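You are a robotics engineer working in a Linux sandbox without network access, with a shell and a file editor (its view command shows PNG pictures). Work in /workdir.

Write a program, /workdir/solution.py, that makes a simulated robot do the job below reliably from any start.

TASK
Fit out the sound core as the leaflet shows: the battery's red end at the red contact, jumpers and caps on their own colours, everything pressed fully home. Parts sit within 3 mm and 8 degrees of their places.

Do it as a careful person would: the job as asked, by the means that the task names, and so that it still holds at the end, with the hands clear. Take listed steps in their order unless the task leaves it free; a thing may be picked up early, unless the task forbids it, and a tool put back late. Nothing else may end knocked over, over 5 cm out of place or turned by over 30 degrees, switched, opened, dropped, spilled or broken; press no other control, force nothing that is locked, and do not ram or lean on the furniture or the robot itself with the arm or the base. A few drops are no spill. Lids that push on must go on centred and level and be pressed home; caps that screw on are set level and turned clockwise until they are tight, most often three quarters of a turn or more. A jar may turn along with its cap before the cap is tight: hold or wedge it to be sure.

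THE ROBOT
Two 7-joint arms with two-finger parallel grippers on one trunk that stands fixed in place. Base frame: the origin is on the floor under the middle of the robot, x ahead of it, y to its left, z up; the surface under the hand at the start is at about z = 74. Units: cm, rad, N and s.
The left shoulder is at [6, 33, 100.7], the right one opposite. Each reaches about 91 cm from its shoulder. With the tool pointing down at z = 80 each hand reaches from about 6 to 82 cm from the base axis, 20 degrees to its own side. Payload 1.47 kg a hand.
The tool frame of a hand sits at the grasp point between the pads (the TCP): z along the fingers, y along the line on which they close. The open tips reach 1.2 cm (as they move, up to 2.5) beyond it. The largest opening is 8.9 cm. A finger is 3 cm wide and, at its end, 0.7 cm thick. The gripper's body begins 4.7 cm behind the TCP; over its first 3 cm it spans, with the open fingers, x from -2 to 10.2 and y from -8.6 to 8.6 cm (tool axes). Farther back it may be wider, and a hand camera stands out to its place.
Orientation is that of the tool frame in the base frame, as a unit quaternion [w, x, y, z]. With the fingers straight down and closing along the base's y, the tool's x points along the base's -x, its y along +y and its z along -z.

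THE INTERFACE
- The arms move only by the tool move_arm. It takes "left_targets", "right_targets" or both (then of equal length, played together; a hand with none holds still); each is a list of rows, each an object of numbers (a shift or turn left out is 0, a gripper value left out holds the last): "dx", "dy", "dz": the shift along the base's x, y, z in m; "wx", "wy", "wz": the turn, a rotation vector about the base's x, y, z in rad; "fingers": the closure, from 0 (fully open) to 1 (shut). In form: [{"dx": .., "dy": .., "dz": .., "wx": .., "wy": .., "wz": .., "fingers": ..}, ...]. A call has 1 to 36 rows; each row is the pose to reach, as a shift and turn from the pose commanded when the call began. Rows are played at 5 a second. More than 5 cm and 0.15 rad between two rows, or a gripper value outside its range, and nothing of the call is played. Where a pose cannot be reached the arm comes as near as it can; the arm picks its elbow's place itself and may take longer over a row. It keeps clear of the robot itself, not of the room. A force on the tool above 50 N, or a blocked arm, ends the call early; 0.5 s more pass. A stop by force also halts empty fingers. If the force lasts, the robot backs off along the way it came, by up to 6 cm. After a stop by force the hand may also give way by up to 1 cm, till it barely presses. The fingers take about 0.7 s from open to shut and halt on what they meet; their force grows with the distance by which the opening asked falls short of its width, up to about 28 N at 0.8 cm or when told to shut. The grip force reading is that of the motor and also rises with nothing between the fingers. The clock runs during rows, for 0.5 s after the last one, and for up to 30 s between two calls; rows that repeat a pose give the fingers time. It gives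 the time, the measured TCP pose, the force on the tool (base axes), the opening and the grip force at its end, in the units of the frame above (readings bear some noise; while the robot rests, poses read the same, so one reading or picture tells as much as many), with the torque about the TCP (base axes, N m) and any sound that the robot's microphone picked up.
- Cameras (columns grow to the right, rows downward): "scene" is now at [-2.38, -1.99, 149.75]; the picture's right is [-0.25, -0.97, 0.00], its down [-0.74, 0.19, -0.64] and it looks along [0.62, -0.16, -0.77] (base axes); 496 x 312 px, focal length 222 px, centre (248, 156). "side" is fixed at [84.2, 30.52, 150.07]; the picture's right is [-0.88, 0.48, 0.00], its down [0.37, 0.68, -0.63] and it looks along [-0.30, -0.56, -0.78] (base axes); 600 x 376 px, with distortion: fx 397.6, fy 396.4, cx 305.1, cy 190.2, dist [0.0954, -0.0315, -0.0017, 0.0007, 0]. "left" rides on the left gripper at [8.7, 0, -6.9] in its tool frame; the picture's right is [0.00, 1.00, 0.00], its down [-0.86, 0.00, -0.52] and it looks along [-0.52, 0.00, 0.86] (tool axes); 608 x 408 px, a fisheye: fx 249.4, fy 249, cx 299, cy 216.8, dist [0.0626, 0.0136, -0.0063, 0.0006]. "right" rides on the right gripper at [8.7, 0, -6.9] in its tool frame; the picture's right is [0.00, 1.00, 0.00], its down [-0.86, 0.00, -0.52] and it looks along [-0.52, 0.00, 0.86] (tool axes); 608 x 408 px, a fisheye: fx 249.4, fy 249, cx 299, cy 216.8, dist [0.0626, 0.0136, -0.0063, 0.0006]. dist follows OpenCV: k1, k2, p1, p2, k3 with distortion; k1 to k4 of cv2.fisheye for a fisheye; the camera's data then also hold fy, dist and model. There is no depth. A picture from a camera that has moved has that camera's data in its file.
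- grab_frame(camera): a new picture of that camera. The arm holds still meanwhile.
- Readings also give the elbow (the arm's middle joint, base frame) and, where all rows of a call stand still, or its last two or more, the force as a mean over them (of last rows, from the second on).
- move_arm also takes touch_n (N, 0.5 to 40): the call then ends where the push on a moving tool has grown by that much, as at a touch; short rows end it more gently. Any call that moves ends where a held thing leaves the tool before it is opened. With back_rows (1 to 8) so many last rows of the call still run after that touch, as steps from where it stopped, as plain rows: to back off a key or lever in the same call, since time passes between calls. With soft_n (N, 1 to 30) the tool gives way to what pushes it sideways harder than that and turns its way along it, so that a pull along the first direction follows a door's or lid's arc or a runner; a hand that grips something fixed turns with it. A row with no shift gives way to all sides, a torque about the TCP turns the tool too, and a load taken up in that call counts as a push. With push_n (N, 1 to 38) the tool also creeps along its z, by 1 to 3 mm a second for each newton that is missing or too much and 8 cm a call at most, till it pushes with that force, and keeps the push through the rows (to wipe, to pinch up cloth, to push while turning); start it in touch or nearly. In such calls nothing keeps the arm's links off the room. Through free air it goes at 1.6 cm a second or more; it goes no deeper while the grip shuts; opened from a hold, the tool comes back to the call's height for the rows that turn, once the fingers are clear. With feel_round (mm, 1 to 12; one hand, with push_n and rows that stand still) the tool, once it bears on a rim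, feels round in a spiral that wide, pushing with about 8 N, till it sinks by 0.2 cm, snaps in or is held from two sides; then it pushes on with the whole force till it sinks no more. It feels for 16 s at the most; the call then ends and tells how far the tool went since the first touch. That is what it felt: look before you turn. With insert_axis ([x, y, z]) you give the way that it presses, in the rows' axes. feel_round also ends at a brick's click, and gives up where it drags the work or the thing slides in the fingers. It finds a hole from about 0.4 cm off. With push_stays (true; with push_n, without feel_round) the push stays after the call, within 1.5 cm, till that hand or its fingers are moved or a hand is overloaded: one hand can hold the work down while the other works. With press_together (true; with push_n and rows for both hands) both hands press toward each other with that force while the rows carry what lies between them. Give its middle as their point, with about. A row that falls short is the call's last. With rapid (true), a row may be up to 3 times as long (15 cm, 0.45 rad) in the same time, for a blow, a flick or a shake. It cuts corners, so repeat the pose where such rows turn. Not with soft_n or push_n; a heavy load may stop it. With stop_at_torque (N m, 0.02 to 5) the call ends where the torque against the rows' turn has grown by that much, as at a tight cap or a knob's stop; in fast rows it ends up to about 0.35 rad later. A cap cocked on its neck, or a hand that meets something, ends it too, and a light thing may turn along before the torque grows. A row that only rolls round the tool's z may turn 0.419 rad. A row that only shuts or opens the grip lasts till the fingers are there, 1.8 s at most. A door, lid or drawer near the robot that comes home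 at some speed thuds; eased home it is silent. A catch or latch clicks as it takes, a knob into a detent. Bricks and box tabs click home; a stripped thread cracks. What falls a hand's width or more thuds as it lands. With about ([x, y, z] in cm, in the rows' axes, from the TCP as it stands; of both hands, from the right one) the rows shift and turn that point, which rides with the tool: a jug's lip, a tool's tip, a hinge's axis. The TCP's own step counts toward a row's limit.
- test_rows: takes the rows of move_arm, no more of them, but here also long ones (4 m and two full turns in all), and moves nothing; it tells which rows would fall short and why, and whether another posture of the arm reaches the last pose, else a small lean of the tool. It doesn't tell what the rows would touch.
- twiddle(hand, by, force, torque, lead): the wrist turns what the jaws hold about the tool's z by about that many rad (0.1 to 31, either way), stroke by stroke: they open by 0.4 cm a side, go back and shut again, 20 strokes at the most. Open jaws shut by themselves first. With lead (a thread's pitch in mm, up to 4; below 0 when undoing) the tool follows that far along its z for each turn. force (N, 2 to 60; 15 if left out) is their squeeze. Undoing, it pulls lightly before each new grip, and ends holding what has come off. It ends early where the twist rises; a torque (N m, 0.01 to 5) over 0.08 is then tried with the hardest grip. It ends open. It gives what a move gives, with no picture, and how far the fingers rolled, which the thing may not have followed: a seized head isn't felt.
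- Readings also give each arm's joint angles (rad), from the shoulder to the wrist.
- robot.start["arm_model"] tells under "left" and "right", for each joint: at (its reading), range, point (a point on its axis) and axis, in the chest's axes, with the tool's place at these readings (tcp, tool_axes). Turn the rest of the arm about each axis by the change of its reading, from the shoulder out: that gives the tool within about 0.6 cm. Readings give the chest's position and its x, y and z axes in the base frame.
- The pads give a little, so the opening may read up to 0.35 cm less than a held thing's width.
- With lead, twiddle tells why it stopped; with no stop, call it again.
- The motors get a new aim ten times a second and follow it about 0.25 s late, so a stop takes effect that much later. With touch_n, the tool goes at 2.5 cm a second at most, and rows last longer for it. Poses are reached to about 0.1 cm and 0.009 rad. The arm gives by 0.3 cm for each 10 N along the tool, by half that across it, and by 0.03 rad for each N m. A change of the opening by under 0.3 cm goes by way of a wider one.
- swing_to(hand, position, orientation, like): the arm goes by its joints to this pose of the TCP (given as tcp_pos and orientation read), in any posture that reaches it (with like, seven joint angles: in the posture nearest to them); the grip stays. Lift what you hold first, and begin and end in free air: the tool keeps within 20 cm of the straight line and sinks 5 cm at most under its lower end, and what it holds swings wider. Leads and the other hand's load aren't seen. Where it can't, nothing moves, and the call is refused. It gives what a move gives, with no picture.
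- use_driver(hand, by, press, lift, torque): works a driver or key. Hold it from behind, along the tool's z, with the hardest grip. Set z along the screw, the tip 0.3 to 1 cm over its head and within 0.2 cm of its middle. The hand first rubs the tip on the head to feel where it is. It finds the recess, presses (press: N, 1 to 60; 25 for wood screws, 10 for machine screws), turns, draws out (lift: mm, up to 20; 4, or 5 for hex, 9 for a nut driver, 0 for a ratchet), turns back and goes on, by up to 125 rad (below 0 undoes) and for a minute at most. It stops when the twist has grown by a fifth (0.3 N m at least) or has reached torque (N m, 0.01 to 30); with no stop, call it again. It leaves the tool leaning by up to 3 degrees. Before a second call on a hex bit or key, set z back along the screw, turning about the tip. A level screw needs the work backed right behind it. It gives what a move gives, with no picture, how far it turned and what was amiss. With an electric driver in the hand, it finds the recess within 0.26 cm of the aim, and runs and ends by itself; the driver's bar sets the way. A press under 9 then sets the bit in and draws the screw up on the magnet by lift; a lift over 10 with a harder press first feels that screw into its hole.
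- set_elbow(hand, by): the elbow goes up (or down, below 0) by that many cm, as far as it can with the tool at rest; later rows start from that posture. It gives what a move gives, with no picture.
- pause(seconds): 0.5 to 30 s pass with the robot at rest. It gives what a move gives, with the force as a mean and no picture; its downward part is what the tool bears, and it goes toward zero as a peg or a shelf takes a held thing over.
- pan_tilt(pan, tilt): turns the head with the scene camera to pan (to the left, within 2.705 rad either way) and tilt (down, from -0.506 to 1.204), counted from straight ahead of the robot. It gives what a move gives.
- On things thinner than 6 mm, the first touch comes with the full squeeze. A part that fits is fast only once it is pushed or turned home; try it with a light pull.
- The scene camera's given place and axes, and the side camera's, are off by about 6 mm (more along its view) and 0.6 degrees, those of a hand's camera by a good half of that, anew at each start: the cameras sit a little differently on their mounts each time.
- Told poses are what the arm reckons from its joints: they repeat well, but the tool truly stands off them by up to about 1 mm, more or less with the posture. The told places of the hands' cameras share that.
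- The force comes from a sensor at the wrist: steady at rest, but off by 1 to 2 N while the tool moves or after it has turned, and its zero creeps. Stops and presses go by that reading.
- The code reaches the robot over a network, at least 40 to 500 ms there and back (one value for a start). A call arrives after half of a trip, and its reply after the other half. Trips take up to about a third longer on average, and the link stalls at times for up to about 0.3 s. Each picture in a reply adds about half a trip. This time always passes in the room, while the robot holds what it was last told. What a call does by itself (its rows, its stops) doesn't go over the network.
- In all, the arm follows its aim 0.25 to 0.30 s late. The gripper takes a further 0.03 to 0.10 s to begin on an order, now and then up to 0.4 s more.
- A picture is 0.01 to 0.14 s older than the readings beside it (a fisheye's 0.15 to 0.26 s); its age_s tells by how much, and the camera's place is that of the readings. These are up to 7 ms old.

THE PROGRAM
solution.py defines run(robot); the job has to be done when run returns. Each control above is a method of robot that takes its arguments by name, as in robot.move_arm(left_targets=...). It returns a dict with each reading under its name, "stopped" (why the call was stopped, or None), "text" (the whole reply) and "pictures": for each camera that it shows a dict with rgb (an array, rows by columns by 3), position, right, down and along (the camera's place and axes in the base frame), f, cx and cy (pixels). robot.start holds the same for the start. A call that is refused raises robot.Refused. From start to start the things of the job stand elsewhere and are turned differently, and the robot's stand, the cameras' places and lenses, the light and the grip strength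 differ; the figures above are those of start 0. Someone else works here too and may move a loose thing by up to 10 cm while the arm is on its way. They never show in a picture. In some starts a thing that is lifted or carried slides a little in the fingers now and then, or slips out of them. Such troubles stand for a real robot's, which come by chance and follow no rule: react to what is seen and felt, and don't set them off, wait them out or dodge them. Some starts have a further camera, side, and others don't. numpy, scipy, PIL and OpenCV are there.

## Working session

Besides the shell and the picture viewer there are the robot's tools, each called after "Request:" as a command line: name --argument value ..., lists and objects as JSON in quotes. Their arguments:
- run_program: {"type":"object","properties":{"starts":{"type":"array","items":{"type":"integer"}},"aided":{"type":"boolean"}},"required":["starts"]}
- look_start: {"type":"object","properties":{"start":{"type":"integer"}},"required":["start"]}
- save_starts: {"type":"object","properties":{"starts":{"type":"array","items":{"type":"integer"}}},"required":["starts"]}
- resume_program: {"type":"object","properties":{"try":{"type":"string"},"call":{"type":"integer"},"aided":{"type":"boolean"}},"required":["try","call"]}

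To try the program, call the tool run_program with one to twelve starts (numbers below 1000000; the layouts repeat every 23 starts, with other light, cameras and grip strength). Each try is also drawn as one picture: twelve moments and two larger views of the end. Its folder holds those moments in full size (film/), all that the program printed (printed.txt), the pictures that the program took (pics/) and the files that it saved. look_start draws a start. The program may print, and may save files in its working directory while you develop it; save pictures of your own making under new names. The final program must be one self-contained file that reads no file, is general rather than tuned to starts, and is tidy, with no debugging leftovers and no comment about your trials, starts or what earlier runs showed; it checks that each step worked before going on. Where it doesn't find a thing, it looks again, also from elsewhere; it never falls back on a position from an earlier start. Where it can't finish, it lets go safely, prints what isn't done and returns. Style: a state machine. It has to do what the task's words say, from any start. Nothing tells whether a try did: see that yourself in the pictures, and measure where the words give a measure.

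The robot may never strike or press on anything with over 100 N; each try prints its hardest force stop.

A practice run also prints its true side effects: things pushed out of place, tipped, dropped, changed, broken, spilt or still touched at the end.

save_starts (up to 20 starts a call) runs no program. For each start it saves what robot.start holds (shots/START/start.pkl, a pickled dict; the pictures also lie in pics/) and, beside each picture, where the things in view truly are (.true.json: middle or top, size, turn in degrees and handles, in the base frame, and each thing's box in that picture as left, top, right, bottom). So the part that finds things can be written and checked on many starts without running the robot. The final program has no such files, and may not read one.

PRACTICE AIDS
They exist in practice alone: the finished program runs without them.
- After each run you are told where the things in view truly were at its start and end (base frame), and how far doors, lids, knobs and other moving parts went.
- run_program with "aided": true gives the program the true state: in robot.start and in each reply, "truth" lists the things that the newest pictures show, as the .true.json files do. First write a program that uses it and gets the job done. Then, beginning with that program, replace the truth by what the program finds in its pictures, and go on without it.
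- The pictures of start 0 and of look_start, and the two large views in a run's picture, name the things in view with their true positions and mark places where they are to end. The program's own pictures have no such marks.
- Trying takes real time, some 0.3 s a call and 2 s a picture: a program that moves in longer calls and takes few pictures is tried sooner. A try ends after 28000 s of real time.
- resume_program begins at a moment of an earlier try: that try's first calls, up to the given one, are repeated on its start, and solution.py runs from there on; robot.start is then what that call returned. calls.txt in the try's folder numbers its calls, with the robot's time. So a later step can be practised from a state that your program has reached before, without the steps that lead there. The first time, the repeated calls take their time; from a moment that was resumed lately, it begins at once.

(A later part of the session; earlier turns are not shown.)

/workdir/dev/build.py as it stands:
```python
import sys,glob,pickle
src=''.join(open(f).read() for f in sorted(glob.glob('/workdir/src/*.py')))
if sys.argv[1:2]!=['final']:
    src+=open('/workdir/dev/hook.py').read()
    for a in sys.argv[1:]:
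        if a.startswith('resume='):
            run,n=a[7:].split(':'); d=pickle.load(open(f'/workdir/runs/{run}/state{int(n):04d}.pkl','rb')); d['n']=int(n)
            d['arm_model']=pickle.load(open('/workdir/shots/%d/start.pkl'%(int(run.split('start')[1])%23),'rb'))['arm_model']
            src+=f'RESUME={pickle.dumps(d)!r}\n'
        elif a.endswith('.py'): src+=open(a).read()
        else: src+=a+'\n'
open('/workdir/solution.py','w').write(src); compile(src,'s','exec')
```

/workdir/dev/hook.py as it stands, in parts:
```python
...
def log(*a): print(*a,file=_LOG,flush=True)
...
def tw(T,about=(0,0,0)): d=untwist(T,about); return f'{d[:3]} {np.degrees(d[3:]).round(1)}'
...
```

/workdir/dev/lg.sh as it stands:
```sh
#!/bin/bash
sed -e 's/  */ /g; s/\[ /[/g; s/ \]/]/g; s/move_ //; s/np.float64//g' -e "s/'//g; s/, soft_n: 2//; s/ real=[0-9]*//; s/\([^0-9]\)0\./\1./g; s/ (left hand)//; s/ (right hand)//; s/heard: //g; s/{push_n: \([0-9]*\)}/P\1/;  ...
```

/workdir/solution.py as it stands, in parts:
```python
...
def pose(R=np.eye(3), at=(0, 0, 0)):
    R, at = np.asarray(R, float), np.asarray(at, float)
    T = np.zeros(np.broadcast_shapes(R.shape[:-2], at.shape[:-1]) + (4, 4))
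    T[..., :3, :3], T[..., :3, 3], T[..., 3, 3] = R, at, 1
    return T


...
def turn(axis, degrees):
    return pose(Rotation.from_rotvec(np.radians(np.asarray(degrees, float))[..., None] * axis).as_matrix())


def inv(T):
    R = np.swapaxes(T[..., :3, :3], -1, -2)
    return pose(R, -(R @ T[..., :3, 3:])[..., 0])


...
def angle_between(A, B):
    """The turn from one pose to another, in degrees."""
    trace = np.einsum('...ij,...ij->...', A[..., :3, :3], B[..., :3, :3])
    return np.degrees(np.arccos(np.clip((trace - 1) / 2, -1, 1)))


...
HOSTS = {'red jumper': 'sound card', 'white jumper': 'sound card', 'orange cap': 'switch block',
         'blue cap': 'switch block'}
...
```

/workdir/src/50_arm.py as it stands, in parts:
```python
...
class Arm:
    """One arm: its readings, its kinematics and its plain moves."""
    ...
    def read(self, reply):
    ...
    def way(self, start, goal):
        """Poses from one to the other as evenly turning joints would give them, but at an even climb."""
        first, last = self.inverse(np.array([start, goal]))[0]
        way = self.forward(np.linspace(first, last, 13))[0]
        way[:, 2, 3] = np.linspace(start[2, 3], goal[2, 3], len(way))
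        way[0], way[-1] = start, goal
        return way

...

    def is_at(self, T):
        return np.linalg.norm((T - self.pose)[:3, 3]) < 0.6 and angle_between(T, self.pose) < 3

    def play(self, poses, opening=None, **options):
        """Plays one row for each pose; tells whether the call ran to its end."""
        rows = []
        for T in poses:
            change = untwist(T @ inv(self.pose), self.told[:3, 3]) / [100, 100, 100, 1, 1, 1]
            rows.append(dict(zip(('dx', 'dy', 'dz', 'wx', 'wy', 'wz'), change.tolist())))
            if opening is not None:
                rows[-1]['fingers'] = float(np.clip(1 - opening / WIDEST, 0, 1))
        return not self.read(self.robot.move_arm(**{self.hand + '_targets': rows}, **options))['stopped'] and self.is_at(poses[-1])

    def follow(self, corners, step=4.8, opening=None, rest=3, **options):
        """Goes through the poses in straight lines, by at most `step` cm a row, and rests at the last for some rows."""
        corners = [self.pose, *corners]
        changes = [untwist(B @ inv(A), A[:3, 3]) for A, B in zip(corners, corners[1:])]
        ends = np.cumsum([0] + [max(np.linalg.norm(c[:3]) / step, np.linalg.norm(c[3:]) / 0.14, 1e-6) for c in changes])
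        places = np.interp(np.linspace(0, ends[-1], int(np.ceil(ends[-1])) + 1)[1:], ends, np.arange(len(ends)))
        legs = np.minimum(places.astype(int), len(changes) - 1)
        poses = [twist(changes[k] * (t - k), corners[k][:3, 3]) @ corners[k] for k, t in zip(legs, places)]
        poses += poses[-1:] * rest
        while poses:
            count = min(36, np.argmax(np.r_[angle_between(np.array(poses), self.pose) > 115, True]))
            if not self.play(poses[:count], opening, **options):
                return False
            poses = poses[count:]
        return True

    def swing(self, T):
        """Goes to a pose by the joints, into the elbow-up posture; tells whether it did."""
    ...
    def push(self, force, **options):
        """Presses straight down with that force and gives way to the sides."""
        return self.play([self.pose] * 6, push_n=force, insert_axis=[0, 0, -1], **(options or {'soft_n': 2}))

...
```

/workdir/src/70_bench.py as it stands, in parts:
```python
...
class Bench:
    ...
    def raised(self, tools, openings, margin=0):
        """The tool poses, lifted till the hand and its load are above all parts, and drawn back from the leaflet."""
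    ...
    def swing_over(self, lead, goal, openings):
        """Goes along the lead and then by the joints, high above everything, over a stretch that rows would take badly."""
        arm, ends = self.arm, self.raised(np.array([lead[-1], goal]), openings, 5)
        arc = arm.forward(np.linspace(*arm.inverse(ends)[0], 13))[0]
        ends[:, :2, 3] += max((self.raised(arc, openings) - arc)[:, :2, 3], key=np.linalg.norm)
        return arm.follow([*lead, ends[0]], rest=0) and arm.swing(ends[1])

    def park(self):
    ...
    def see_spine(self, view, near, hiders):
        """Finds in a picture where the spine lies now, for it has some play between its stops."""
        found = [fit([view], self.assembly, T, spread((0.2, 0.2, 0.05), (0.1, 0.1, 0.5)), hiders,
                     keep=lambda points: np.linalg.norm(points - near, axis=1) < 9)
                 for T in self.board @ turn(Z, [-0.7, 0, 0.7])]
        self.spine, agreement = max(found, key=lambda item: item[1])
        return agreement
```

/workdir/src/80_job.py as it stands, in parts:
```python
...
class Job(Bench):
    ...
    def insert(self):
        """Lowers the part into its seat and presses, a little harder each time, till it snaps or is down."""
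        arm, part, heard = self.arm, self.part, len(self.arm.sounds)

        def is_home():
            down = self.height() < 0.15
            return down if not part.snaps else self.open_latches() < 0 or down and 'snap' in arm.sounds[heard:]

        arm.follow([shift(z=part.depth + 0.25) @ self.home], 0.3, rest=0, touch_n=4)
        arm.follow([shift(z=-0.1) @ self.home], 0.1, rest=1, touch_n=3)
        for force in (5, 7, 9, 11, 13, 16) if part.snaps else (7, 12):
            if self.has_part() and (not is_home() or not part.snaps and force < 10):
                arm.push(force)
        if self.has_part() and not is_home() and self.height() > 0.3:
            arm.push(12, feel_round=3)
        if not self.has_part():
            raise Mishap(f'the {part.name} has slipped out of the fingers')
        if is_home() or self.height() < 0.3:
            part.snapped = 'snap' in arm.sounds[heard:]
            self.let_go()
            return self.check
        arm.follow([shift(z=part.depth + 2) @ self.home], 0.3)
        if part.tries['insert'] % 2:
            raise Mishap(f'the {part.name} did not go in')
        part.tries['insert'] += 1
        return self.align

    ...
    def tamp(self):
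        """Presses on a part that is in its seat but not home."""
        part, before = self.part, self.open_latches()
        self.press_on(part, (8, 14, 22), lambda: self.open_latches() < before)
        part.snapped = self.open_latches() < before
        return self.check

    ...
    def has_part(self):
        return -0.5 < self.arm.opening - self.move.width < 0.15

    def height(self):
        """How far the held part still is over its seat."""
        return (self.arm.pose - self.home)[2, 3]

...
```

```bash
cd /workdir; python - <<'E'
import re
def sub(f,a,b):
    s=open(f).read(); assert s.count(a)==1,(f,a,s.count(a)); open(f,'w').write(s.replace(a,b))
sub('src/50_arm.py',"""        return not self.read(self.robot.move_arm(**{self.hand + '_targets': rows}, **options))['stopped'] and self.is_at(poses[-1])
""","""        return not self.read(self.robot.move_arm(**{self.hand + '_targets': rows}, **options))['stopped']
""")
sub('src/50_arm.py',"""            if not self.play(poses[:count], opening, **options):
                return False
            poses = poses[count:]
""","""            if not (self.play(poses[:count], opening, **options) and self.arrive(poses[count - 1], options)):
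                return False
            poses = poses[count:]
""")
sub('src/50_arm.py',"""    def is_at(self, T):
        return np.linalg.norm((T - self.pose)[:3, 3]) < 0.6 and angle_between(T, self.pose) < 3
""","""    def is_near(self, T, distance, degrees):
        return np.linalg.norm((T - self.pose)[:3, 3]) < distance and angle_between(T, self.pose) < degrees

    def arrive(self, T, options):
        \"\"\"Makes up for a small shortfall; tells whether the hand is at that pose.\"\"\"
        if not self.is_near(T, 0.6, 3) and self.is_near(T, 3, 7):
            self.play([T] * 3, **options)
        return self.is_near(T, 0.6, 3)
""")
sub('src/70_bench.py',"""        return arm.follow([*lead, ends[0]], rest=0) and arm.swing(ends[1])
""","""        return arm.follow([*lead, ends[0]], rest=0) and (arm.swing(ends[1]) or arm.follow(self.raised(arm.way(*ends), openings)))
""")
sub('src/70_bench.py',"""                 for T in self.board @ turn(Z, [-0.7, 0, 0.7])]
""","""                 for T in [self.spine, *self.board @ turn(Z, [-0.7, 0, 0.7])]]
""")
sub('src/80_job.py',"""        for force in (5, 7, 9, 11, 13, 16) if part.snaps else (7, 12):
""","""        for force in (5, 7) if part.name in HOSTS else (5, 7, 9, 11, 13, 16) if part.snaps else (7, 12):
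""")
sub('src/80_job.py',"""        if self.has_part() and not is_home() and self.height() > 0.3:
            arm.push(12, feel_round=3)
""","""        if self.has_part() and not is_home() and self.height() > 0.35:
            arm.push(12, feel_round=3)
""")
sub('src/80_job.py',"""        if is_home() or self.height() < 0.3:
""","""        if is_home() or self.height() < 0.35:
""")
sub('src/80_job.py',"(8, 14, 22), lambda","(7, 11, 14, 20), lambda")
sub('dev/hook.py',"_Q=[]\n","""_Q=[]
def _arr(self,T,options,f=Arm.arrive):
    if not self.is_near(T,.6,3): log('   SHORT',tw(self.pose@inv(T),T[:3,3]),self.joints,[l[:200] for l in self.reply['text'].split('\\n') if 'reach' in l or 'short' in l])
    return f(self,T,options)
Arm.arrive=_arr
""")
E
python dev/build.py; python -c "import ast;ast.parse(open('solution.py').read())"; ls runs | tail -5; du -sh runs; df -h . | tail -1
```

```text
013_start7
014_start2
015_start2
016_start10
016_start12
1.1G	runs
/dev/vda        252G  2.7G   79G   4% /
```

Request:
run_program --starts '[0,1,3,4]' --aided true

```text
start 0: the program ran to its end; ended at 496 s after 244 calls; force stops 0; side effects: none; picture: runs/017_start0/film.png
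truly, at the start (base frame, cm): speaker middle [75.2, -5.6, 75.3], turned 176.0 degrees; lens block middle [46.7, -36.6, 75.3], turned 171.0 degrees; copper light module middle [46.9, -14.6, 75.2], turned 40.0 degrees; purple crystal middle [67.4, -32.9, 76.4], turned 143.0 degrees; crystal cage middle [46.1, -51.0, 75.9], turned -4.0 degrees; green battery middle [61.4, 13.0, 76.0], turned 36.0 degrees; battery clip middle [47.2, -3.1, 75.1], turned 143.0 degrees; battery clip middle [47.4, 10.2, 74.5], turned -112.0 degrees; sound card middle [51.1, -22.2, 76.0], turned 131.0 degrees; red jumper middle [66.6, 3.9, 76.1], turned -84.0 degrees; white jumper middle [65.8, 1.1, 76.1], turned -95.0 degrees; cutoff pin middle [69.7, -42.4, 76.1], turned -91.0 degrees; switch block middle [47.4, -43.0, 75.8], turned 50.0 degrees; orange button cap middle [42.7, -32.6, 74.6], turned 133.0 degrees; blue button cap middle [63.0, -34.2, 75.7], turned -141.0 degrees; core spine middle [60.8, -15.2, 76.2], turned -90.0 degrees
truly, at the end (base frame, cm): speaker middle [60.8, -1.3, 77.0], turned 90.0 degrees; lens block middle [46.7, -36.6, 75.3], turned 171.0 degrees; copper light module middle [46.9, -14.6, 75.2], turned 40.0 degrees; purple crystal middle [67.4, -32.9, 76.4], turned 143.0 degrees; crystal cage middle [46.1, -51.0, 75.9], turned -4.0 degrees; green battery middle [60.8, -6.0, 76.6], turned -90.0 degrees; battery clip middle [60.8, -4.1, 76.8], turned 90.0 degrees; battery clip middle [60.8, -7.9, 76.8], turned -91.0 degrees; sound card middle [60.8, -12.6, 76.7], turned -90.0 degrees; red jumper middle [60.8, -11.2, 78.0], turned -90.0 degrees; white jumper middle [60.8, -14.0, 78.0], turned -91.0 degrees; cutoff pin middle [60.8, -16.4, 77.1], turned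 -106.0 degrees; switch block middle [60.8, -19.8, 76.9], turned -90.0 degrees; orange button cap middle [42.7, -32.6, 74.6], turned 133.0 degrees; blue button cap middle [63.0, -34.2, 75.7], turned -141.0 degrees; core spine middle [60.8, -15.2, 76.2], turned -90.0 degrees
Mishap: the left hand did not get to its goal.
Mishap: the left hand did not get to its goal.
Mishap: the left hand did not get to its goal.
Mishap: the left hand did not get to its goal.
Mishap: the left hand did not get to its goal.
Mishap: the left hand did not get to its goal.
Mishap: the left hand did not get to its goal.
Mishap: the left hand did not get to its goal.
Mishap: the left hand did not get to its goal.
Mishap: the left hand did not get to its goal.
Mishap: the left hand did not get to its goal.
Mishap: the left hand did not get to its goal.
Mishap: the left hand did not get to its goal.
Mishap: the left hand did not get to its goal.
Mishap: the left hand did not get to its goal.
Mishap: the left hand did not get to its goal.
Mishap: the left hand did not get to its goal.
Mishap: the left hand did not get to its goal.
Mishap: the left hand did not get to its goal.
Mishap: the left hand did not get to its goal.
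Mishap: the left hand did not get to its goal.
Mishap: the left hand did not get to its goal.
Mishap: the left hand did not get to its goal.
Mishap: the left hand did not get to its goal.
Mishap: the left hand did not get to its goal.
Mishap: the left hand did not get to its goal.
Mishap: the left hand did not get to its goal.
Mishap: the left hand did not get to its goal.
Mishap: the left hand did not get to its goal.
Mishap: the left hand did not get to its goal.
Mishap: the left hand did not get to its goal.
Mishap: the left hand did not get to its goal.
Mishap: the left hand did not get to its goal.
Mishap: the left hand did not get to its goal.
Mishap: the left hand did not get to its goal.
Mishap: the left hand did not get to its goal.
Mishap: the left hand did not get to its goal.
Mishap: the left hand did not get to its goal.
Mishap: the left hand did not get to its goal.
Mishap: the left hand did not get to its goal.
Mishap: the left hand did not get to its goal.
Mishap: the left hand did not get to its goal.
Not done: the orange cap is not fitted.
Not done: the blue cap is not fitted.
Not done: the crystal is not fitted.
Not done: the light module is not fitted.
Not done: the lens is not fitted.
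Not done: the cage is not fitted.

start 1: the program ran to its end; ended at 1067 s after 465 calls; force stops 0; side effects: none; picture: runs/017_start1/film.png
truly, at the start (base frame, cm): speaker middle [62.0, 26.3, 75.3], turned -175.0 degrees; lens block middle [53.0, -27.1, 76.4], turned -141.0 degrees; copper light module middle [67.2, -47.0, 75.2], turned 149.0 degrees; purple crystal middle [74.4, -30.6, 75.3], turned -129.0 degrees; crystal cage middle [66.7, -34.1, 77.0], turned -134.0 degrees; green battery middle [61.1, 14.5, 76.0], turned -151.0 degrees; battery clip middle [70.3, -1.4, 76.2], turned 167.0 degrees; battery clip middle [74.3, 26.0, 75.4], turned 142.0 degrees; sound card middle [48.2, -15.5, 75.9], turned -20.0 degrees; red jumper middle [76.0, 9.5, 74.6], turned -21.0 degrees; white jumper middle [68.1, 8.5, 76.1], turned 104.0 degrees; cutoff pin middle [54.7, -2.1, 76.1], turned 96.0 degrees; switch block middle [45.8, -44.0, 75.1], turned 15.0 degrees; orange button cap middle [46.8, -33.7, 74.6], turned 24.0 degrees; blue button cap middle [57.9, -42.4, 75.7], turned -109.0 degrees; core spine middle [60.8, -10.2, 76.2], turned -90.0 degrees
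truly, at the end (base frame, cm): speaker middle [60.7, 3.6, 77.0], turned -89.0 degrees; lens block middle [61.0, -24.3, 77.0], turned -89.0 degrees; copper light module middle [60.9, -22.1, 76.9], turned 90.0 degrees; purple crystal middle [60.9, -18.8, 77.0], turned 90.0 degrees; crystal cage middle [60.9, -18.8, 77.7], turned -60.0 degrees; green battery middle [60.8, -1.0, 76.6], turned -89.0 degrees; battery clip middle [60.7, 0.9, 76.8], turned -89.0 degrees; battery clip middle [60.8, -2.9, 76.8], turned -89.0 degrees; sound card middle [60.8, -7.6, 76.7], turned -89.0 degrees; red jumper middle [60.8, -6.2, 78.0], turned -90.0 degrees; white jumper middle [60.8, -9.0, 78.0], turned 91.0 degrees; cutoff pin middle [60.8, -11.4, 77.1], turned -29.0 degrees; switch block middle [60.9, -14.8, 76.9], turned -89.0 degrees; orange button cap middle [60.8, -13.7, 77.9], turned 114.0 degrees; blue button cap middle [60.9, -15.9, 77.9], turned -3.0 degrees; core spine middle [60.8, -10.2, 76.2], turned -90.0 degrees

start 3: the program ran to its end; ended at 811 s after 403 calls; force stops 0; side effects: none; picture: runs/017_start3/film.png
truly, at the start (base frame, cm): speaker middle [50.2, 43.3, 76.4], turned 34.0 degrees; lens block middle [45.7, -14.8, 75.3], turned -19.0 degrees; copper light module middle [46.5, -0.5, 75.0], turned 170.0 degrees; purple crystal middle [57.4, -28.8, 75.3], turned 4.0 degrees; crystal cage middle [54.0, -22.0, 77.0], turned -38.0 degrees; green battery middle [44.9, 37.5, 74.9], turned -166.0 degrees; battery clip middle [75.3, 32.6, 75.1], turned -10.0 degrees; battery clip middle [47.1, 2.1, 75.4], turned 117.0 degrees; sound card middle [74.1, 38.9, 75.7], turned 19.0 degrees; red jumper middle [60.5, 36.3, 76.1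], turned -14.0 degrees; white jumper middle [60.5, 32.4, 76.1], turned 155.0 degrees; cutoff pin middle [65.8, -20.7, 76.1], turned 25.0 degrees; switch block middle [62.8, -25.7, 75.8], turned -90.0 degrees; orange button cap middle [56.4, -8.5, 75.7], turned -164.0 degrees; blue button cap middle [40.2, -18.1, 74.6], turned 53.0 degrees; core spine middle [60.8, 9.8, 76.2], turned -90.0 degrees
truly, at the end (base frame, cm): speaker middle [61.0, 23.6, 77.0], turned -90.0 degrees; lens block middle [60.9, -4.4, 77.0], turned -91.0 degrees; copper light module middle [60.9, -2.1, 76.9], turned 89.0 degrees; purple crystal middle [60.9, 1.3, 77.0], turned 90.0 degrees; crystal cage middle [60.8, 1.2, 77.7], turned 30.0 degrees; green battery middle [60.9, 19.0, 76.6], turned -90.0 degrees; battery clip middle [60.9, 17.1, 76.8], turned -90.0 degrees; battery clip middle [60.9, 20.9, 76.8], turned -90.0 degrees; sound card middle [60.9, 12.4, 76.7], turned -90.0 degrees; red jumper middle [60.9, 13.8, 78.0], turned -90.0 degrees; white jumper middle [60.9, 11.0, 78.0], turned 90.0 degrees; cutoff pin middle [60.9, 8.6, 77.0], turned 98.0 degrees; switch block middle [60.9, 5.2, 76.9], turned -90.0 degrees; orange button cap middle [60.9, 6.3, 78.0], turned -104.0 degrees; blue button cap middle [60.8, 4.1, 78.0], turned 21.0 degrees

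start 4: the program ran to its end; ended at 1101 s after 462 calls; force stops 0; side effects: none; picture: runs/017_start4/film.png
truly, at the start (base frame, cm): speaker middle [52.4, 5.7, 76.4], turned -72.0 degrees; lens block middle [66.9, -37.7, 75.3], turned -172.0 degrees; copper light module middle [50.1, -27.9, 76.3], turned -104.0 degrees; purple crystal middle [62.8, -26.5, 76.4], turned -15.0 degrees; crystal cage middle [45.2, -20.8, 75.4], turned -88.0 degrees; green battery middle [48.5, 9.6, 75.9], turned -174.0 degrees; battery clip middle [72.5, 37.9, 75.1], turned 95.0 degrees; battery clip middle [54.6, 33.2, 76.2], turned 112.0 degrees; sound card middle [75.0, 17.1, 75.4], turned 110.0 degrees; red jumper middle [72.7, 10.6, 76.1], turned -20.0 degrees; white jumper middle [74.8, 8.0, 74.6], turned 55.0 degrees; cutoff pin middle [53.7, -15.6, 76.1], turned 171.0 degrees; switch block middle [74.7, -1.6, 75.6], turned -70.0 degrees; orange button cap middle [55.7, -24.5, 75.7], turned 61.0 degrees; blue button cap middle [65.9, -32.6, 75.7], turned 110.0 degrees; core spine middle [60.8, -0.2, 76.2], turned -90.0 degrees
truly, at the end (base frame, cm): speaker middle [60.9, 13.7, 77.0], turned -90.0 degrees; lens block middle [60.8, -14.3, 77.0], turned -90.0 degrees; copper light module middle [60.9, -12.0, 76.9], turned -90.0 degrees; purple crystal middle [60.9, -8.7, 77.0], turned 88.0 degrees; crystal cage middle [60.8, -8.8, 77.7], turned 62.0 degrees; green battery middle [60.9, 9.0, 76.6], turned -90.0 degrees; battery clip middle [60.9, 7.1, 76.8], turned 89.0 degrees; battery clip middle [60.9, 10.9, 76.8], turned 89.0 degrees; sound card middle [60.9, 2.4, 76.7], turned -90.0 degrees; red jumper middle [60.9, 3.8, 78.0],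 turned -91.0 degrees; white jumper middle [60.9, 1.0, 78.0], turned 90.0 degrees; cutoff pin middle [60.9, -1.4, 77.2], turned -56.0 degrees; switch block middle [60.9, -4.8, 76.9], turned -89.0 degrees; orange button cap middle [60.8, -3.7, 77.9], turned 138.0 degrees; blue button cap middle [60.9, -5.8, 78.0], turned -159.0 degrees
Mishap: the fingers did not get hold of the cutoff pin.
```

```bash
cd /workdir/runs; bash ../dev/lg.sh 017_start0/log.txt | grep -n -m3 -B12 -A6 MISHAP | cut -c1-260 | head -50; grep -c SHORT 017*/log.txt
```

```text
175- #191 T3 F [-.1 -.5 .4] o 1.4 rel [.01 .04 .73] .1d TOUCH
176- #192 P5 F [-.3 -1.2 4.7] o 1.4 rel [-.01 .05 .58] .3d 
177- #193 P7 F [-1.2 -1.5 6.4] o 1.4 rel [.01 .04 .49] .3d 
178- #194 P9 F [-.6 . 5.9] o 1.4 rel [.01 .06 .13] .3d snap
179- #195 G F [-.2 -.2 .1] o 1.96 rel [.01 .05 .12] .3d 
180-check [cutoff pin] #195 t=427
181- spine a.66 [-.05 .02 .] [. .1 .1]
182- #198 seated q.28 h.16 true [.06 .01 .06] -106.0 0
183-plan [orange cap] #198 t=430
184- left 1.5 15/0y-61 > 15/0y-60 True
185-pick [orange cap] #198 t=430
186- SHORT [1.91 1.95 .53] [.2 .3 1.7] [.97 .96 .09 1.06 -.09 .87 .02] [left hand out of reach, approached as far as the arm can: row 19 (row 19: the arm would meet the other arm; short by 2.6 cm and .035 rad)]
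187: MISHAP the left hand did not get to its goal
188-recover [orange cap] #201 t=444
189-inspect [orange cap] #201 t=444
190- SHORT [.1 2.21 .37] [1. .1 -15.1] [.55 1.3 1.19 .95 -1.15 1.28 .12] [left hand out of reach, approached as far as the arm can: row 7 (row 7: the arm would meet the other arm; short by 1.1 cm and .14 rad)]
191: MISHAP the left hand did not get to its goal
192-recover [orange cap] #204 t=451
193-inspect [orange cap] #204 t=451
194- SHORT [-.03 -.01 -4.57] [. . -.2] [.55 1.3 1.19 .96 -1.15 1.28 .12] [left hand out of reach, approached as far as the arm can: row 1 (row 1: the arm would meet the other arm; short by 4.6 cm and .0 rad)]
195: MISHAP the left hand did not get to its goal
196-recover [orange cap] #205 t=452
197-inspect [orange cap] #205 t=452
198- SHORT [. . -4.57] [. . .] [.55 1.3 1.19 .96 -1.15 1.28 .12] [left hand out of reach, approached as far as the arm can: row 1 (row 1: the arm would meet the other arm; short by 4.6 cm and .0 rad)]
199- MISHAP the left hand did not get to its goal
200-recover [orange cap] #206 t=453
201-inspect [orange cap] #206 t=453
017_start0/log.txt:43
017_start1/log.txt:8
017_start3/log.txt:5
017_start4/log.txt:3
```

```bash
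cd /workdir/runs; for s in 1 3 4; do bash ../dev/lg.sh 017_start$s/log.txt | grep -B2 -A1 -E "SHORT|MISHAP" | cut -c1-230 | grep -v '^--' | head -24; echo; done; cd ..; cat dev/eng.py | head -40
```

```text
 #78 G F [. . .2] o 2.36 rel [-.04 .07 .19] .3d 
check [battery] #78 t=187
 SHORT [-.17 .06 -.65] [-.1 .5 .1] [-.24 .82 .82 1.73 -.11 .59 -1.15] []
 spine a.62 [.09 .06 .06] [. . .]
 #297 P14 F [-1.3 -.3 12.8] o .0 rel [-.13 .03 .11] .4d 
 #298 P20 F [-1.4 -.2 18.3] o .0 rel [-.13 .02 .09] .6d 
 SHORT [-.39 -.23 -1.36] [-.2 .8 .] [-.09 .6 .5 1.75 -.35 .89 .57] []
check [orange cap] #301 t=705
 #308 P14 F [-1.3 -.8 14.4] o .0 rel [-.06 .15 .07] .4d 
 #309 P20 F [. -.2 18.] o .0 rel [-.06 .13 .07] .6d 
 SHORT [-.42 -.18 -1.37] [-.2 .9 .] [-.08 .6 .49 1.75 -.35 .89 .57] []
check [orange cap] #312 t=727
 #415 P6 F [-1.3 -1.6 6.7] o .0 rel [-.06 .08 -.09] .4d 
 #416 P12 F [-.5 -1.6 11.2] o .0 rel [-.04 .18 -.15] .7d 
 SHORT [-.33 -.05 -.98] [-.2 .6 .] [.32 .73 .28 1.46 -.22 .98 .65] []
 #422 T3 F [.2 . .6] o .0 rel [-.01 .08 -.04] .1d TOUCH
 #423 P6 F [-1.6 1.2 6.1] o .0 rel [.01 .12 -.06] .1d 
 #424 P12 F [-1.7 1.5 12.1] o .0 rel [.03 .18 -.07] .2d 
 SHORT [-.27 .16 -.99] [.1 .3 .1] [.4 .73 .18 1.44 -.14 .99 .62] []
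 #430 T3 F [-.6 -.5 2.6] o .0 rel [-.01 .01 -.07] .1d 
 #431 P6 F [.5 .5 4.5] o .0 rel [-.02 .03 -.08] .3d 
 #432 P12 F [-1.1 -1.3 11.4] o .0 rel [-.03 .04 -.09] .4d 
 SHORT [-.24 -.18 -.89] [-.2 .3 .] [.29 .69 .27 1.52 -.2 .96 .61] []
 #438 T3 F [-.2 .1 .7] o .0 rel [-.02 . 1.37] .2d TOUCH

 #209 G F [.1 . .3] o 1.95 rel [-.04 -.02 -.03] .5d 
check [cutoff pin] #209 t=422
 SHORT [-.14 -.14 -.9] [. . .] [.41 .95 .4 1.1 -.35 1.15 -.75] []
 spine a.71 [-.02 .01 .02] [. .2 -.6]
 #235 P14 F [-.8 .7 13.3] o .0 rel [-.06 .02 .19] .5d pop
 #236 P20 F [-1.7 .7 18.9] o .0 rel [-.02 .06 .17] .7d 
 SHORT [-.43 .33 -1.44] [.3 .7 .] [.03 .7 .53 1.61 -.4 .95 .68] []
check [orange cap] #239 t=477
 #254 P14 F [-1.5 .7 13.3] o .0 rel [.13 .09 .18] 1.0d 
 #255 P20 F [-1.1 .9 19.7] o .0 rel [.15 .09 .18] 1.3d 
 SHORT [-.49 .35 -1.47] [.3 .8 .] [.07 .68 .48 1.62 -.38 .93 .68] []
check [orange cap] #258 t=514
 #272 P5 F [-1.3 -1.3 5.4] o .0 rel [-.01 .07 .63] .3d 
 #273 P8 F [-1.7 -1.5 8.] o .0 rel [. .08 .61] .4d 
 SHORT [-.17 -.06 -.63] [-.2 .2 .] [.37 .87 .38 1.23 -.32 1.1 -.79] []
plan [blue cap] #276 t=551
 #298 P8 F [-1.4 -.8 8.] o .0 rel [-.04 .08 .63] .5d 
 #299 G F [.1 .2 -.3] o .0 rel [.03 -.05 1.72] .5d snap
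 SHORT [-.13 -.07 -.64] [-.2 .3 .] [.37 .87 .37 1.23 -.3 1.1 -.81] []
plan [crystal] #301 t=604

 #80 G F [-.1 -.3 .4] o 2.45 rel [-.12 . -.05] .3d 
check [battery] #80 t=190
 SHORT [-.2 -.03 -.82] [. .5 .] [.19 .53 .09 1.83 .68 .77 -1.8] []
 spine a.72 [.04 .11 .] [. . .]
 #229 T5 F [.1 . .2] o 2.01 
 #230 G F [. . .1] o .0 
 MISHAP the fingers did not get hold of the cutoff pin
recover [cutoff pin] #230 t=572
 #330 P14 F [-.5 .1 12.5] o .0 rel [.04 . .1] .6d 
 #331 P20 F [-2.4 -1.2 19.5] o .0 rel [.03 .02 .08] .7d 
 SHORT [-.49 -.17 -1.4] [-.5 .7 .] [.91 .74 -.55 1.54 .44 .99 .24] []
check [orange cap] #334 t=821
 #341 P14 F [-1. -.2 13.2] o .0 rel [-.08 .08 .08] .9d 
 #342 P20 F [.2 .4 17.5] o .0 rel [-.08 .08 .06] 1.1d 
 SHORT [-.48 -.16 -1.47] [-.3 .9 .] [.91 .74 -.53 1.55 .42 .97 .25] []
check [orange cap] #345 t=842

import sys,glob,json,pickle,time,os
sys.path.insert(0,'/workdir/dev')
import geo
from geo import save
for f in sorted(glob.glob('/workdir/src/*.py')): exec(compile(open(f).read(),f,'exec'))
np.set_printoptions(precision=3,suppress=True,linewidth=170)
def truth(s):
    seen={}
    for f in sorted(glob.glob(f'/workdir/shots/{s}/pics/*.true.json')):
        for t in json.load(open(f))['things']: seen[(t['name'],tuple(t['centre']))]=t
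    return list(seen.values())
def overlay(view,items,centre,half,n=256,hiders=(),gamma=.8):
    c=view.project(np.asarray(centre,float)); k=half*249/np.linalg.norm(centre-view.eye); s=n/(2*k)
    A=np.array([[s,0,n/2-s*c[0]],[0,s,n/2-s*c[1]]])
    im=cv2.warpAffine(view.rgb,A,(n,n),flags=cv2.INTER_CUBIC); im=(255*(np.clip(im,0,255)/255)**gamma).astype(np.uint8)
    for shape,T in items:
        e=Edges(view,shape,T,2,hiders); a=e.agreement()
        for p,g in zip(e.pixels@A[:,:2].T+A[:,2],a):
            cv2.circle(im,(int(p[0]*16),int(p[1]*16)),10,(0,255,0) if g>.4 else (255,0,255),-1,cv2.LINE_AA,4)
    return im
def sheet(ims,cols,fn):
    ims=list(ims)+[np.zeros_like(ims[0])]*(-len(ims)%cols)
    save(fn,np.vstack([np.hstack(ims[i:i+cols]) for i in range(0,len(ims),cols)]))
def survey(s):
    d=sorted(glob.glob(f'/workdir/runs/008_start{s}/views.pkl')+glob.glob(f'/workdir/runs/01[01]_start{s}/views.pkl'))[-1]
    return pickle.load(open(d,'rb'))
SURVEYED=[0,1,2,3,4,5,6,8,9,11,13,14,16,19]
def full(view,items,scale=1.25,own=False):
    im=cv2.resize(view.rgb,None,fx=scale,fy=scale,interpolation=cv2.INTER_CUBIC).clip(0,255).astype(np.uint8)
    for shape,T in items:
        e=Edges(view,shape,T,2,own=own); a=e.agreement()
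        for p,g in zip((e.pixels+.5)*scale-.5,a): cv2.circle(im,(int(p[0]*16),int(p[1]*16)),9,(0,255,0) if g>.4 else (255,0,255),-1,cv2.LINE_AA,4)
    return im
from types import SimpleNamespace as NS
CAMERA = shift(8.7, 0, -6.87) @ turn(Y, -31.1) @ turn(Z, 90)
def arms_of(s): return {h:Arm(NS(start=geo.start(s)),h) for h in HANDS}
def calibrated(s):
    S,m=pickle.load(open('/workdir/dev/cal.pkl','rb'))[s]; A=arms_of(s)
    for h in HANDS: A[h].mount,A[h].camera=m[h]
    return S,[HandView(v,A[v['hand']],v['opening']) for v in survey(s)[1]]
```

```bash
cd /workdir/runs; for s in 1 3 4; do bash ../dev/lg.sh 017_start$s/log.txt | awk '/^insert \[orange/{p=1} /^plan \[crystal/{p=0} p' | grep -v -E "SHORT|^carry|^pick|^align|hover|T4 F|T5 F|^plan|left [0-9]|right [0-9]" | cut -c1-130; echo; done
```

```text
insert [orange cap] #277 t=655
 #279 T3 F [-.4 .1 .8] o 1.48 rel [.02 .04 .21] .3d TOUCH
 #280 P5 F [-1.7 -1.2 5.4] o 1.48 rel [-.01 .08 .19] .1d 
 #281 P7 F [-1.2 -.5 6.5] o 1.48 rel [. .07 .18] .1d 
 #282 G F [. .3 .1] o 2.07 rel [. .05 .2] .1d 
check [orange cap] #282 t=666
 spine a.60 [.03 .1 -.02] [-.1 .1 .]
 #285 seated q.34 h.25 true [-.04 .02 .26] 113.0 0
 spine a.65 [-.02 .06 .] [-.1 .1 -.1]
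 #291 seated q.49 h.24 true [.01 .05 .23] 113.0 0
tamp [orange cap] #291 t=682
 #294 T3 F [.2 -.2 .9] o .0 rel [-.01 -.02 .31] .4d TOUCH
 #295 P7 F [-.7 -.1 5.8] o .0 rel [-.03 . .27] .3d 
 #296 P11 F [-2. -.9 10.3] o .0 rel [-.12 .05 .12] .3d snap, pop
 #297 P14 F [-1.3 -.3 12.8] o .0 rel [-.13 .03 .11] .4d 
 #298 P20 F [-1.4 -.2 18.3] o .0 rel [-.13 .02 .09] .6d 
check [orange cap] #301 t=705
 spine a.66 [.03 -.01 .03] [. .1 -.1]
 #303 seated q.54 h.10 true [.06 -.07 .11] 113.0 0
tamp [orange cap] #303 t=707
 #305 T3 F [.3 -.2 .9] o .0 rel [-.01 .1 .13] .4d TOUCH
 #306 P7 F [-1.9 -.8 6.6] o .0 rel [-.04 .14 .11] .3d 
 #307 P11 F [-1.9 -1. 10.8] o .0 rel [-.05 .15 .09] .1d 
 #308 P14 F [-1.3 -.8 14.4] o .0 rel [-.06 .15 .07] .4d 
 #309 P20 F [. -.2 18.] o .0 rel [-.06 .13 .07] .6d 
check [orange cap] #312 t=727
 spine a.63 [.03 .02 .06] [. .1 -.2]
 #314 seated q.51 h.10 true [.06 -.1 .08] 113.0 0
relatch [orange cap] #314 t=729
 #316 T3 F [-.2 -.3 .7] o .0 rel [-.05 .02 .52] .3d TOUCH
 #317 P5 F [-.5 -.3 5.1] o .0 rel [-.07 .1 .5] .4d 
 #318 P8 F [-.9 -.2 8.2] o .0 rel [-.07 .11 .48] .5d 
 #324 G F [.1 .1 .4] o 1.48 
 #328 hold q.29 slide .03 [.02 . .02] true [.09 .01 -.12] 0
 spine a.63 [.05 .02 .] [. . -.3]
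insert [blue cap] #328 t=763
 #330 T3 F [-.6 -.1 .6] o 1.48 rel [.04 .03 .18] .3d TOUCH snap
 #331 P5 F [-1.5 -.6 5.3] o 1.48 rel [.01 .08 .16] .4d 
 #332 P7 F [-1.6 -1.2 6.8] o 1.48 rel [-.03 .08 .14] .5d 
 #333 G F [. .1 .1] o 2.12 rel [-.02 .08 .17] .3d 
check [blue cap] #333 t=775
 spine a.59 [. .04 -.02] [-.1 .1 -.2]
 #336 seated q.36 h.16 true [-.01 .08 .26] -3.0 0
relatch [blue cap] #336 t=778
 #338 T3 F [. -.1 1.] o .0 rel [. .05 .71] .4d TOUCH
 #339 P5 F [-.5 -.5 4.7] o .0 rel [-.02 .05 .68] .6d 
 #340 P8 F [-1.4 -.2 7.9] o .0 rel [-.03 .1 .66] .5d 

insert [orange cap] #221 t=442
 #223 T3 F [.1 . 1.1] o 1.47 rel [.01 .02 .18] .3d TOUCH
 #224 P5 F [-1.1 -1.2 4.6] o 1.47 rel [-.07 .04 .19] .2d 
 #225 P7 F [-1.1 -1.9 6.9] o 1.47 rel [-.09 .04 .18] .2d 
 #226 G F [. -.1 -.2] o 2.07 rel [-.08 .02 .2] .2d snap
check [orange cap] #226 t=452
 spine a.66 [-.07 .01 .01] [-.1 . -.6]
 #229 seated q.35 h.14 true [.03 -.01 .26] -105.0 0
tamp [orange cap] #229 t=454
 #232 T3 F [-.3 -.2 .5] o .0 rel [-.07 .01 .27] .1d TOUCH
 #233 P7 F [-.7 .1 5.9] o .0 rel [-.07 .02 .26] .2d 
 #234 P11 F [-1.3 .8 10.] o .0 rel [-.06 .02 .25] .3d 
 #235 P14 F [-.8 .7 13.3] o .0 rel [-.06 .02 .19] .5d pop
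 #236 P20 F [-1.7 .7 18.9] o .0 rel [-.02 .06 .17] .7d 
check [orange cap] #239 t=477
 spine a.64 [.04 -.03 .01] [.1 . -.4]
 #241 seated q.50 h.20 true [-.18 -.07 .26] -105.0 0
 spine a.64 [.03 -.09 .02] [. .1 -.7]
 #248 seated q.49 h.18 true [-.17 -.01 .25] -105.0 0
tamp [orange cap] #248 t=493
 #251 T3 F [-.3 .1 .7] o .0 rel [.07 .03 .27] .5d TOUCH
 #252 P7 F [-.8 .2 6.1] o .0 rel [.08 .06 .22] .7d 
 #253 P11 F [-1.6 .8 10.] o .0 rel [.12 .08 .2] .8d 
 #254 P14 F [-1.5 .7 13.3] o .0 rel [.13 .09 .18] 1.0d 
 #255 P20 F [-1.1 .9 19.7] o .0 rel [.15 .09 .18] 1.3d 
check [orange cap] #258 t=514
 spine a.65 [.03 -.05 .05] [. . -.3]
 #260 seated q.50 h.17 true [-.17 .05 .22] -105.0 0
 spine a.62 [.03 -.09 .02] [. .1 -.7]
 #267 seated q.47 h.20 true [-.16 .09 .25] -105.0 0
relatch [orange cap] #267 t=530
 #271 T3 F [. -.1 .7] o .0 rel [.02 -.02 .68] .1d TOUCH
 #272 P5 F [-1.3 -1.3 5.4] o .0 rel [-.01 .07 .63] .3d 
 #273 P8 F [-1.7 -1.5 8.] o .0 rel [. .08 .61] .4d 
 #279 swing {hand: left} F [-.1 .3 .] o 8.88 q [-.7 -.34 .7 2.29 .24 1.13 -.4] > [.18 -.04 .09 2.16 .01 1.01 -.17] 
 #283 G F [-.2 .2 .] o 1.47 
 #287 hold q.19 slide -.10 [-.08 -.03 -.07] true [-.04 -.05 -.31] 0
 spine a.64 [.04 . .05] [. .1 -.6]
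insert [blue cap] #287 t=576
 #289 T3 F [-.2 .5 .4] o 1.47 rel [.03 .02 .05] .3d TOUCH snap
 #290 G F [-.1 .3 -.4] o 2.07 rel [.03 .01 .05] .3d 
check [blue cap] #290 t=582
 spine a.65 [.11 -.04 .03] [. . -.6]
 #293 seated q.32 h.19 true [-.04 .04 .23] 21.0 0
relatch [blue cap] #293 t=585
 #296 T3 F [.1 .3 .6] o .0 rel [-.01 .03 .65] .5d TOUCH
 #297 P5 F [-.4 -.8 5.4] o .0 rel [-.03 .06 .64] .4d 
 #298 P8 F [-1.4 -.8 8.] o .0 rel [-.04 .08 .63] .5d 
 #299 G F [.1 .2 -.3] o .0 rel [.03 -.05 1.72] .5d snap

insert [orange cap] #310 t=769
 #312 T3 F [.1 .2 .3] o 1.49 rel [. .01 .25] .2d TOUCH
 #313 P5 F [-.6 .2 4.] o 1.49 rel [-.01 .04 .24] .4d 
 #314 P7 F [-1.9 -.3 6.9] o 1.49 rel [-.03 .06 .23] .4d 
 #315 G F [-.1 .1 -.2] o 2.08 rel [-.02 .04 .25] .4d 
check [orange cap] #315 t=781
 spine a.62 [-.02 .01 .02] [. .1 -.1]
 #318 seated q.32 h.24 true [.12 .07 .2] 137.0 0
 spine a.66 [-.01 .05 .01] [. . -.2]
 #324 seated q.51 h.21 true [.1 .03 .21] 137.0 0
tamp [orange cap] #324 t=797
 #327 T3 F [.1 . .6] o .0 rel [.1 .03 .29] .3d TOUCH
 #328 P7 F [-1.5 -1. 6.3] o .0 rel [.07 .05 .26] .3d 
 #329 P11 F [-.6 -.5 9.7] o .0 rel [.05 .02 .11] .3d snap, pop
 #330 P14 F [-.5 .1 12.5] o .0 rel [.04 . .1] .6d 
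 #331 P20 F [-2.4 -1.2 19.5] o .0 rel [.03 .02 .08] .7d 
check [orange cap] #334 t=821
 spine a.66 [.02 -.04 .07] [. .1 -.1]
 #336 seated q.55 h.11 true [.07 -.08 .04] 137.0 0
tamp [orange cap] #336 t=822
 #338 T3 F [-.1 .1 .6] o .0 rel [-.03 -.03 .14] .5d TOUCH
 #339 P7 F [-1.6 -.6 7.] o .0 rel [-.07 .07 .11] .5d 
 #340 P11 F [-1.1 -.5 9.7] o .0 rel [-.08 .08 .09] .6d 
 #341 P14 F [-1. -.2 13.2] o .0 rel [-.08 .08 .08] .9d 
 #342 P20 F [.2 .4 17.5] o .0 rel [-.08 .08 .06] 1.1d 
check [orange cap] #345 t=842
 spine a.64 [.03 -.05 .05] [.1 .1 -.1]
 #347 seated q.56 h.12 true [.07 -.07 .06] 137.0 0
relatch [orange cap] #347 t=844
 #350 T3 F [. -.2 .7] o .0 rel [.06 .07 .5] .3d TOUCH
 #351 P5 F [-1.2 1. 5.8] o .0 rel [.09 .1 .47] .2d 
 #352 P8 F [-1.2 .5 8.] o .0 rel [.1 .14 .46] .2d 
 #357 swing {hand: right} F [-.3 .2 -.3] o 8.87 q [.86 -.43 -.81 2.31 -.34 1.16 .25] > [-.01 -.08 -.03 2.21 . 1.01 -.02] 
 #361 G F [. -.1 .3] o 1.49 
 #365 hold q.29 slide .01 [. . .] true [-.08 . -.02] 0
 spine a.61 [-.01 -.07 .01] [. . -.3]
insert [blue cap] #365 t=889
 #367 T3 F [-.2 .2 .7] o 1.49 rel [-.02 .09 .21] .3d TOUCH snap
 #368 P5 F [-.5 -.7 4.4] o 1.49 rel [-.07 .11 .19] .3d 
 #369 P7 F [-1.2 . 6.7] o 1.49 rel [-.06 .12 .18] .3d 
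 #370 G F [-.1 .1 -.2] o 2.08 rel [-.06 .11 .2] .3d snap
check [blue cap] #370 t=901
 spine a.63 [-.01 -.02 .02] [. . -.2]
 #373 seated q.30 h.17 true [.01 .1 .2] -159.0 0
```

```bash
cd /workdir/runs; grep -h heard 017_start3/log.txt | head -2; cat ../dev/snd.py; python ../dev/snd.py 017_start[134] | cut -c1-1500
```

```text
   #78 move_ {'push_n': 11, 'soft_n': 2} F [-1.8  1.1  7.5] o 1.77 rel [-0.02  0.01  0.02] 0.4d  heard: snap
   #113 move_ {'push_n': 5, 'soft_n': 2} F [-3.1 -2.2  5. ] o 0.99 rel [-0.03 -0.1   0.08] 0.7d  heard: snap
import sys,re
for f in sys.argv[1:]:
    out=[];st=''
    for l in open(f+'/log.txt'):
        m=re.match(r'(\w+) \[(.*?)\] #',l)
        if m:
            st=m[1]
            if st=='insert': out.append([m[2][:6].strip()+':'])
        if st in('insert','press','release') and l.startswith('   #'):
            z=re.search(r'rel \[\s*(\S+)\s+(\S+)\s+([^\]\s]+)',l); f_=re.search(r"(push|touch)_n': (\d+)",l); h=re.search('heard: (.*)',l)
            tag=(f_[1][0].upper()+f_[2]) if f_ else 'G'
            if tag in('T3',) or h or (tag in('T2','T4') and 'TOUCH' in l) or tag=='P28': out[-1].append(f"{tag}@{float(z[3]):.2f}".replace('0.','.')+('='+h[1].replace('snap','S').replace(', ','') if h else ''))
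    print(f[4:],' '.join(o[0]+','.join(o[1:]) for o in out))
start1 speake:T3@-.02 batter:T3@.75,P11@.19=S clip:T3@.07=S clip:T3@.09=S sound:T3@.16,P5@.04=S switch:T3@.07,P5@-.02=S red ju:T3@.05=S white:T3@.03=S cutoff:T3@.65,P9@.04=S orange:T3@.21 blue c:T3@.18=S crysta:T3@.00 light:T3@-.13 lens:T3@.00 cage:T3@.00,P5@-.12=S
start3 speake:T3@-.02 batter:T3@.66,P11@.02=S clip:T3@.18,P5@.08=S clip:T3@.04=S sound:T3@.12,P5@.03=S switch:T3@.04,P5@-.04=S red ju:T3@.02=S white:T3@.06=S cutoff:T3@.63,P11@-.03=S orange:T3@.18,G@.20=S blue c:T3@.05=S crysta:T3@.03 light:T3@-.04 lens:T3@-.03 cage:T3@.08,P5@-.01=S
start4 speake:T3@.01 batter:T3@.65,P13@-.05=S clip:T3@.05=S clip:T3@.03=S sound:T3@.03=S switch:T3@.07,P5@-.06=S red ju:T3@.08=S white:T3@.18,P5@.07=S cutoff:T3@.56,P9@.03=S orange:T3@.25 blue c:T3@.21=S,G@.20=S crysta:T3@-.01 light:T3@-.07 lens:T3@.02 cage:T3@-.02,P5@-.10=S
```

```bash
cd /workdir/runs; for d in 013_start10 013_start12 013_start22 013_start5; do echo $d; bash ../dev/lg.sh $d/log.txt | awk '/^insert \[switch/{p=1} /^(plan|carry) \[(red|white|cutoff)/{p=0} /^insert \[orange/{p=1} /^plan \[crystal/{p=0} p' | grep -E " T3 | P[0-9]| G .*rel|^insert|seated|^relatch|^tamp" | sed -e 's/F \[[^]]* \([^ ]*\)\] o [0-9.]* rel/F\1/; s/#[0-9]* //; s/ t=.*//; s/TOUCH//' | tr '\n' ';' | cut -c1-1500; echo; done
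```

```text
013_start10
insert [switch block]; T3 F-1.1 [-.02 -.01 -.02] .4d STOP stopped in row 11: the force on the tool changed by as much as was asked; the commanded pose now lies on the rows line, as far along as the tool got snap; G F-.3 [-.05 .04 .03] .4d ; seated q.36 [.01 . -.06] [. -.3 .2] true [-.05 .19 .09] -90.0 0;insert [orange cap]; T3 F.8 [-.03 .02 .14] .5d STOP stopped in row 11: the force on the tool changed by as much as was asked; the commanded pose now lies on the rows line, as far along as the tool got; P5 F4.9 [-.01 .04 .12] .5d ; P7 F6.7 [-.01 .03 .11] .6d ; P9 F8.4 [. .04 .11] .6d ; P11 F10.6 [. -.03 .03] .8d snap; G F.5 [. -.04 .03] .7d ; seated q.41 [. . .04] [. -.1 .] true [.04 . .07] -5.0 0;insert [blue cap]; T3 F.5 [-.02 .01 .11] .1d STOP stopped in row 12: the force on the tool changed by as much as was asked; the commanded pose now lies on the rows line, as far along as the tool got; P5 F4.6 [-.04 .05 .09] .3d ; P7 F7.3 [-.03 .05 .08] .4d ; P9 F8.9 [-.04 .01 .02] .5d snap; G F-.3 [-.04 . .03] .5d ; seated q.37 [. . .05] [. -.2 .] true [-.08 .19 .08] 66.0 0;

013_start12
insert [switch block]; T3 F.1 [.05 -.02 -.03] .2d STOP stopped in row 12: the force on the tool changed by as much as was asked; the commanded pose now lies on the rows line, as far along as the tool got snap; G F-.4 [.01 .01 .] .2d ; seated q.38 [.01 . -.05] [.1 -.4 -.2] true [.04 .04 .08] -90.0 0;insert [orange cap]; T3 F.6 [.05 .04 .19] .3d STOP stopped in row 12: the force on the tool changed by as much as was asked; the commanded pose now lies on the rows line, as far along as the tool got; P5 F4.1 [.05 .04 .17] .1d ; P7 F6.5 [.06 .04 .16] .2d ; P9 F8.1 [.02 -.02 .05] .2d snap; G F-.2 [.02 -.04 .05] .2d ; seated q.41 [. . .05] [. -.1 .] true [.1 -.06 .08] -180.0 0;insert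 [blue cap]; T3 F.6 [.04 .03 .19] .4d STOP stopped in row 12: the force on the tool changed by as much as was asked; the commanded pose now lies on the rows line, as far along as the tool got; P5 F4.8 [.03 .03 .17] .1d ; P7 F5.8 [.03 .03 .16] .3d ; P9 F9.5 [.04 .03 .14] .3d ; P11 F11.8 [. .04 .02] .3d snap, pop; G F-.2 [.01 .02 .07] .3d ; seated q.37 [. . .04] [.1 -.2 .] true [.02 .08 .05] 110.0 0;

013_start22
insert [switch block]; T3 F.5 [.01 -.02 -.07] .4d STOP stopped in row 11: the force on the tool changed by as much as was asked; the commanded pose now lies on the rows line, as far along as the tool got snap; G F-.1 [.01 -.02 -.07] .4d ; seated q.40 [.01 . -.05] [.1 -.5 .2] true [.02 -.08 .02] -90.0 0;insert [orange cap]; T3 F.3 [-.02 .02 .24] .3d STOP stopped in row 11: the force on the tool changed by as much as was asked; the commanded pose now lies on the rows line, as far along as the tool got; P5 F4.5 [-.01 .04 .22] .5d ; P7 F5.8 [-.01 .05 .21] .5d ; P9 F8.9 [-.01 .07 .2] .5d ; P11 F10. [-.05 .04 .05] .5d snap, pop; G F-.3 [-.05 .01 .07] .5d ; seated q.45 [. . .1] [.1 .1 .] true [.01 -.02 .06] 134.0 0;insert [blue cap]; T3 F.5 [.01 . .21] .3d STOP stopped in row 12: the force on the tool changed by as much as was asked; the commanded pose now lies on the rows line, as far along as the tool got snap; G F. [.01 . .21] .3d ; seated q.39 [. . .21] [.1 -.2 .] true [.06 -.05 .14] -155.0 0;

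013_start5
insert [switch block]; T3 F-.2 [-.02 .03 -.02] .3d STOP stopped in row 11: the force on the tool changed by as much as was asked; the commanded pose now lies on the rows line, as far along as the tool got snap; G F.3 [-.02 .01 .08] .3d ; seated q.35 [.01 . -.05] [. -.4 .3] true [.02 .05 .07] -90.0 0;insert [orange cap]; T3 F.8 [. .01 .26] .2d STOP stopped in row 12: the force on the tool changed by as much as was asked; the commanded pose now lies on the rows line, as far along as the tool got; P5 F4.9 [-.03 .03 .24] .3d ; P7 F6.1 [-.05 .05 .23] .3d ; P9 F8.1 [-.05 .03 .22] .5d ; P11 F12.4 [-.04 .03 .13] .4d snap; G F.2 [-.04 .01 .13] .4d ; seated q.34 [. . .14] [. .1 .] true [.05 .06 .09] 150.0 0;insert [blue cap]; T3 F.4 [-.01 .08 .22] .3d STOP stopped in row 11: the force on the tool changed by as much as was asked; the commanded pose now lies on the rows line, as far along as the tool got; P5 F4.8 [-.02 .08 .2] .4d ; P7 F6. [-.02 .08 .19] .5d ; P9 F8.9 [-.02 .1 .18] .5d ; P11 F11.6 [-.02 .04 .07] .7d snap; G F. [-.02 .02 .08] .7d ; seated q.37 [. . .07] [. -.2 .] true [-.01 .04 .08] -116.0 0;
```

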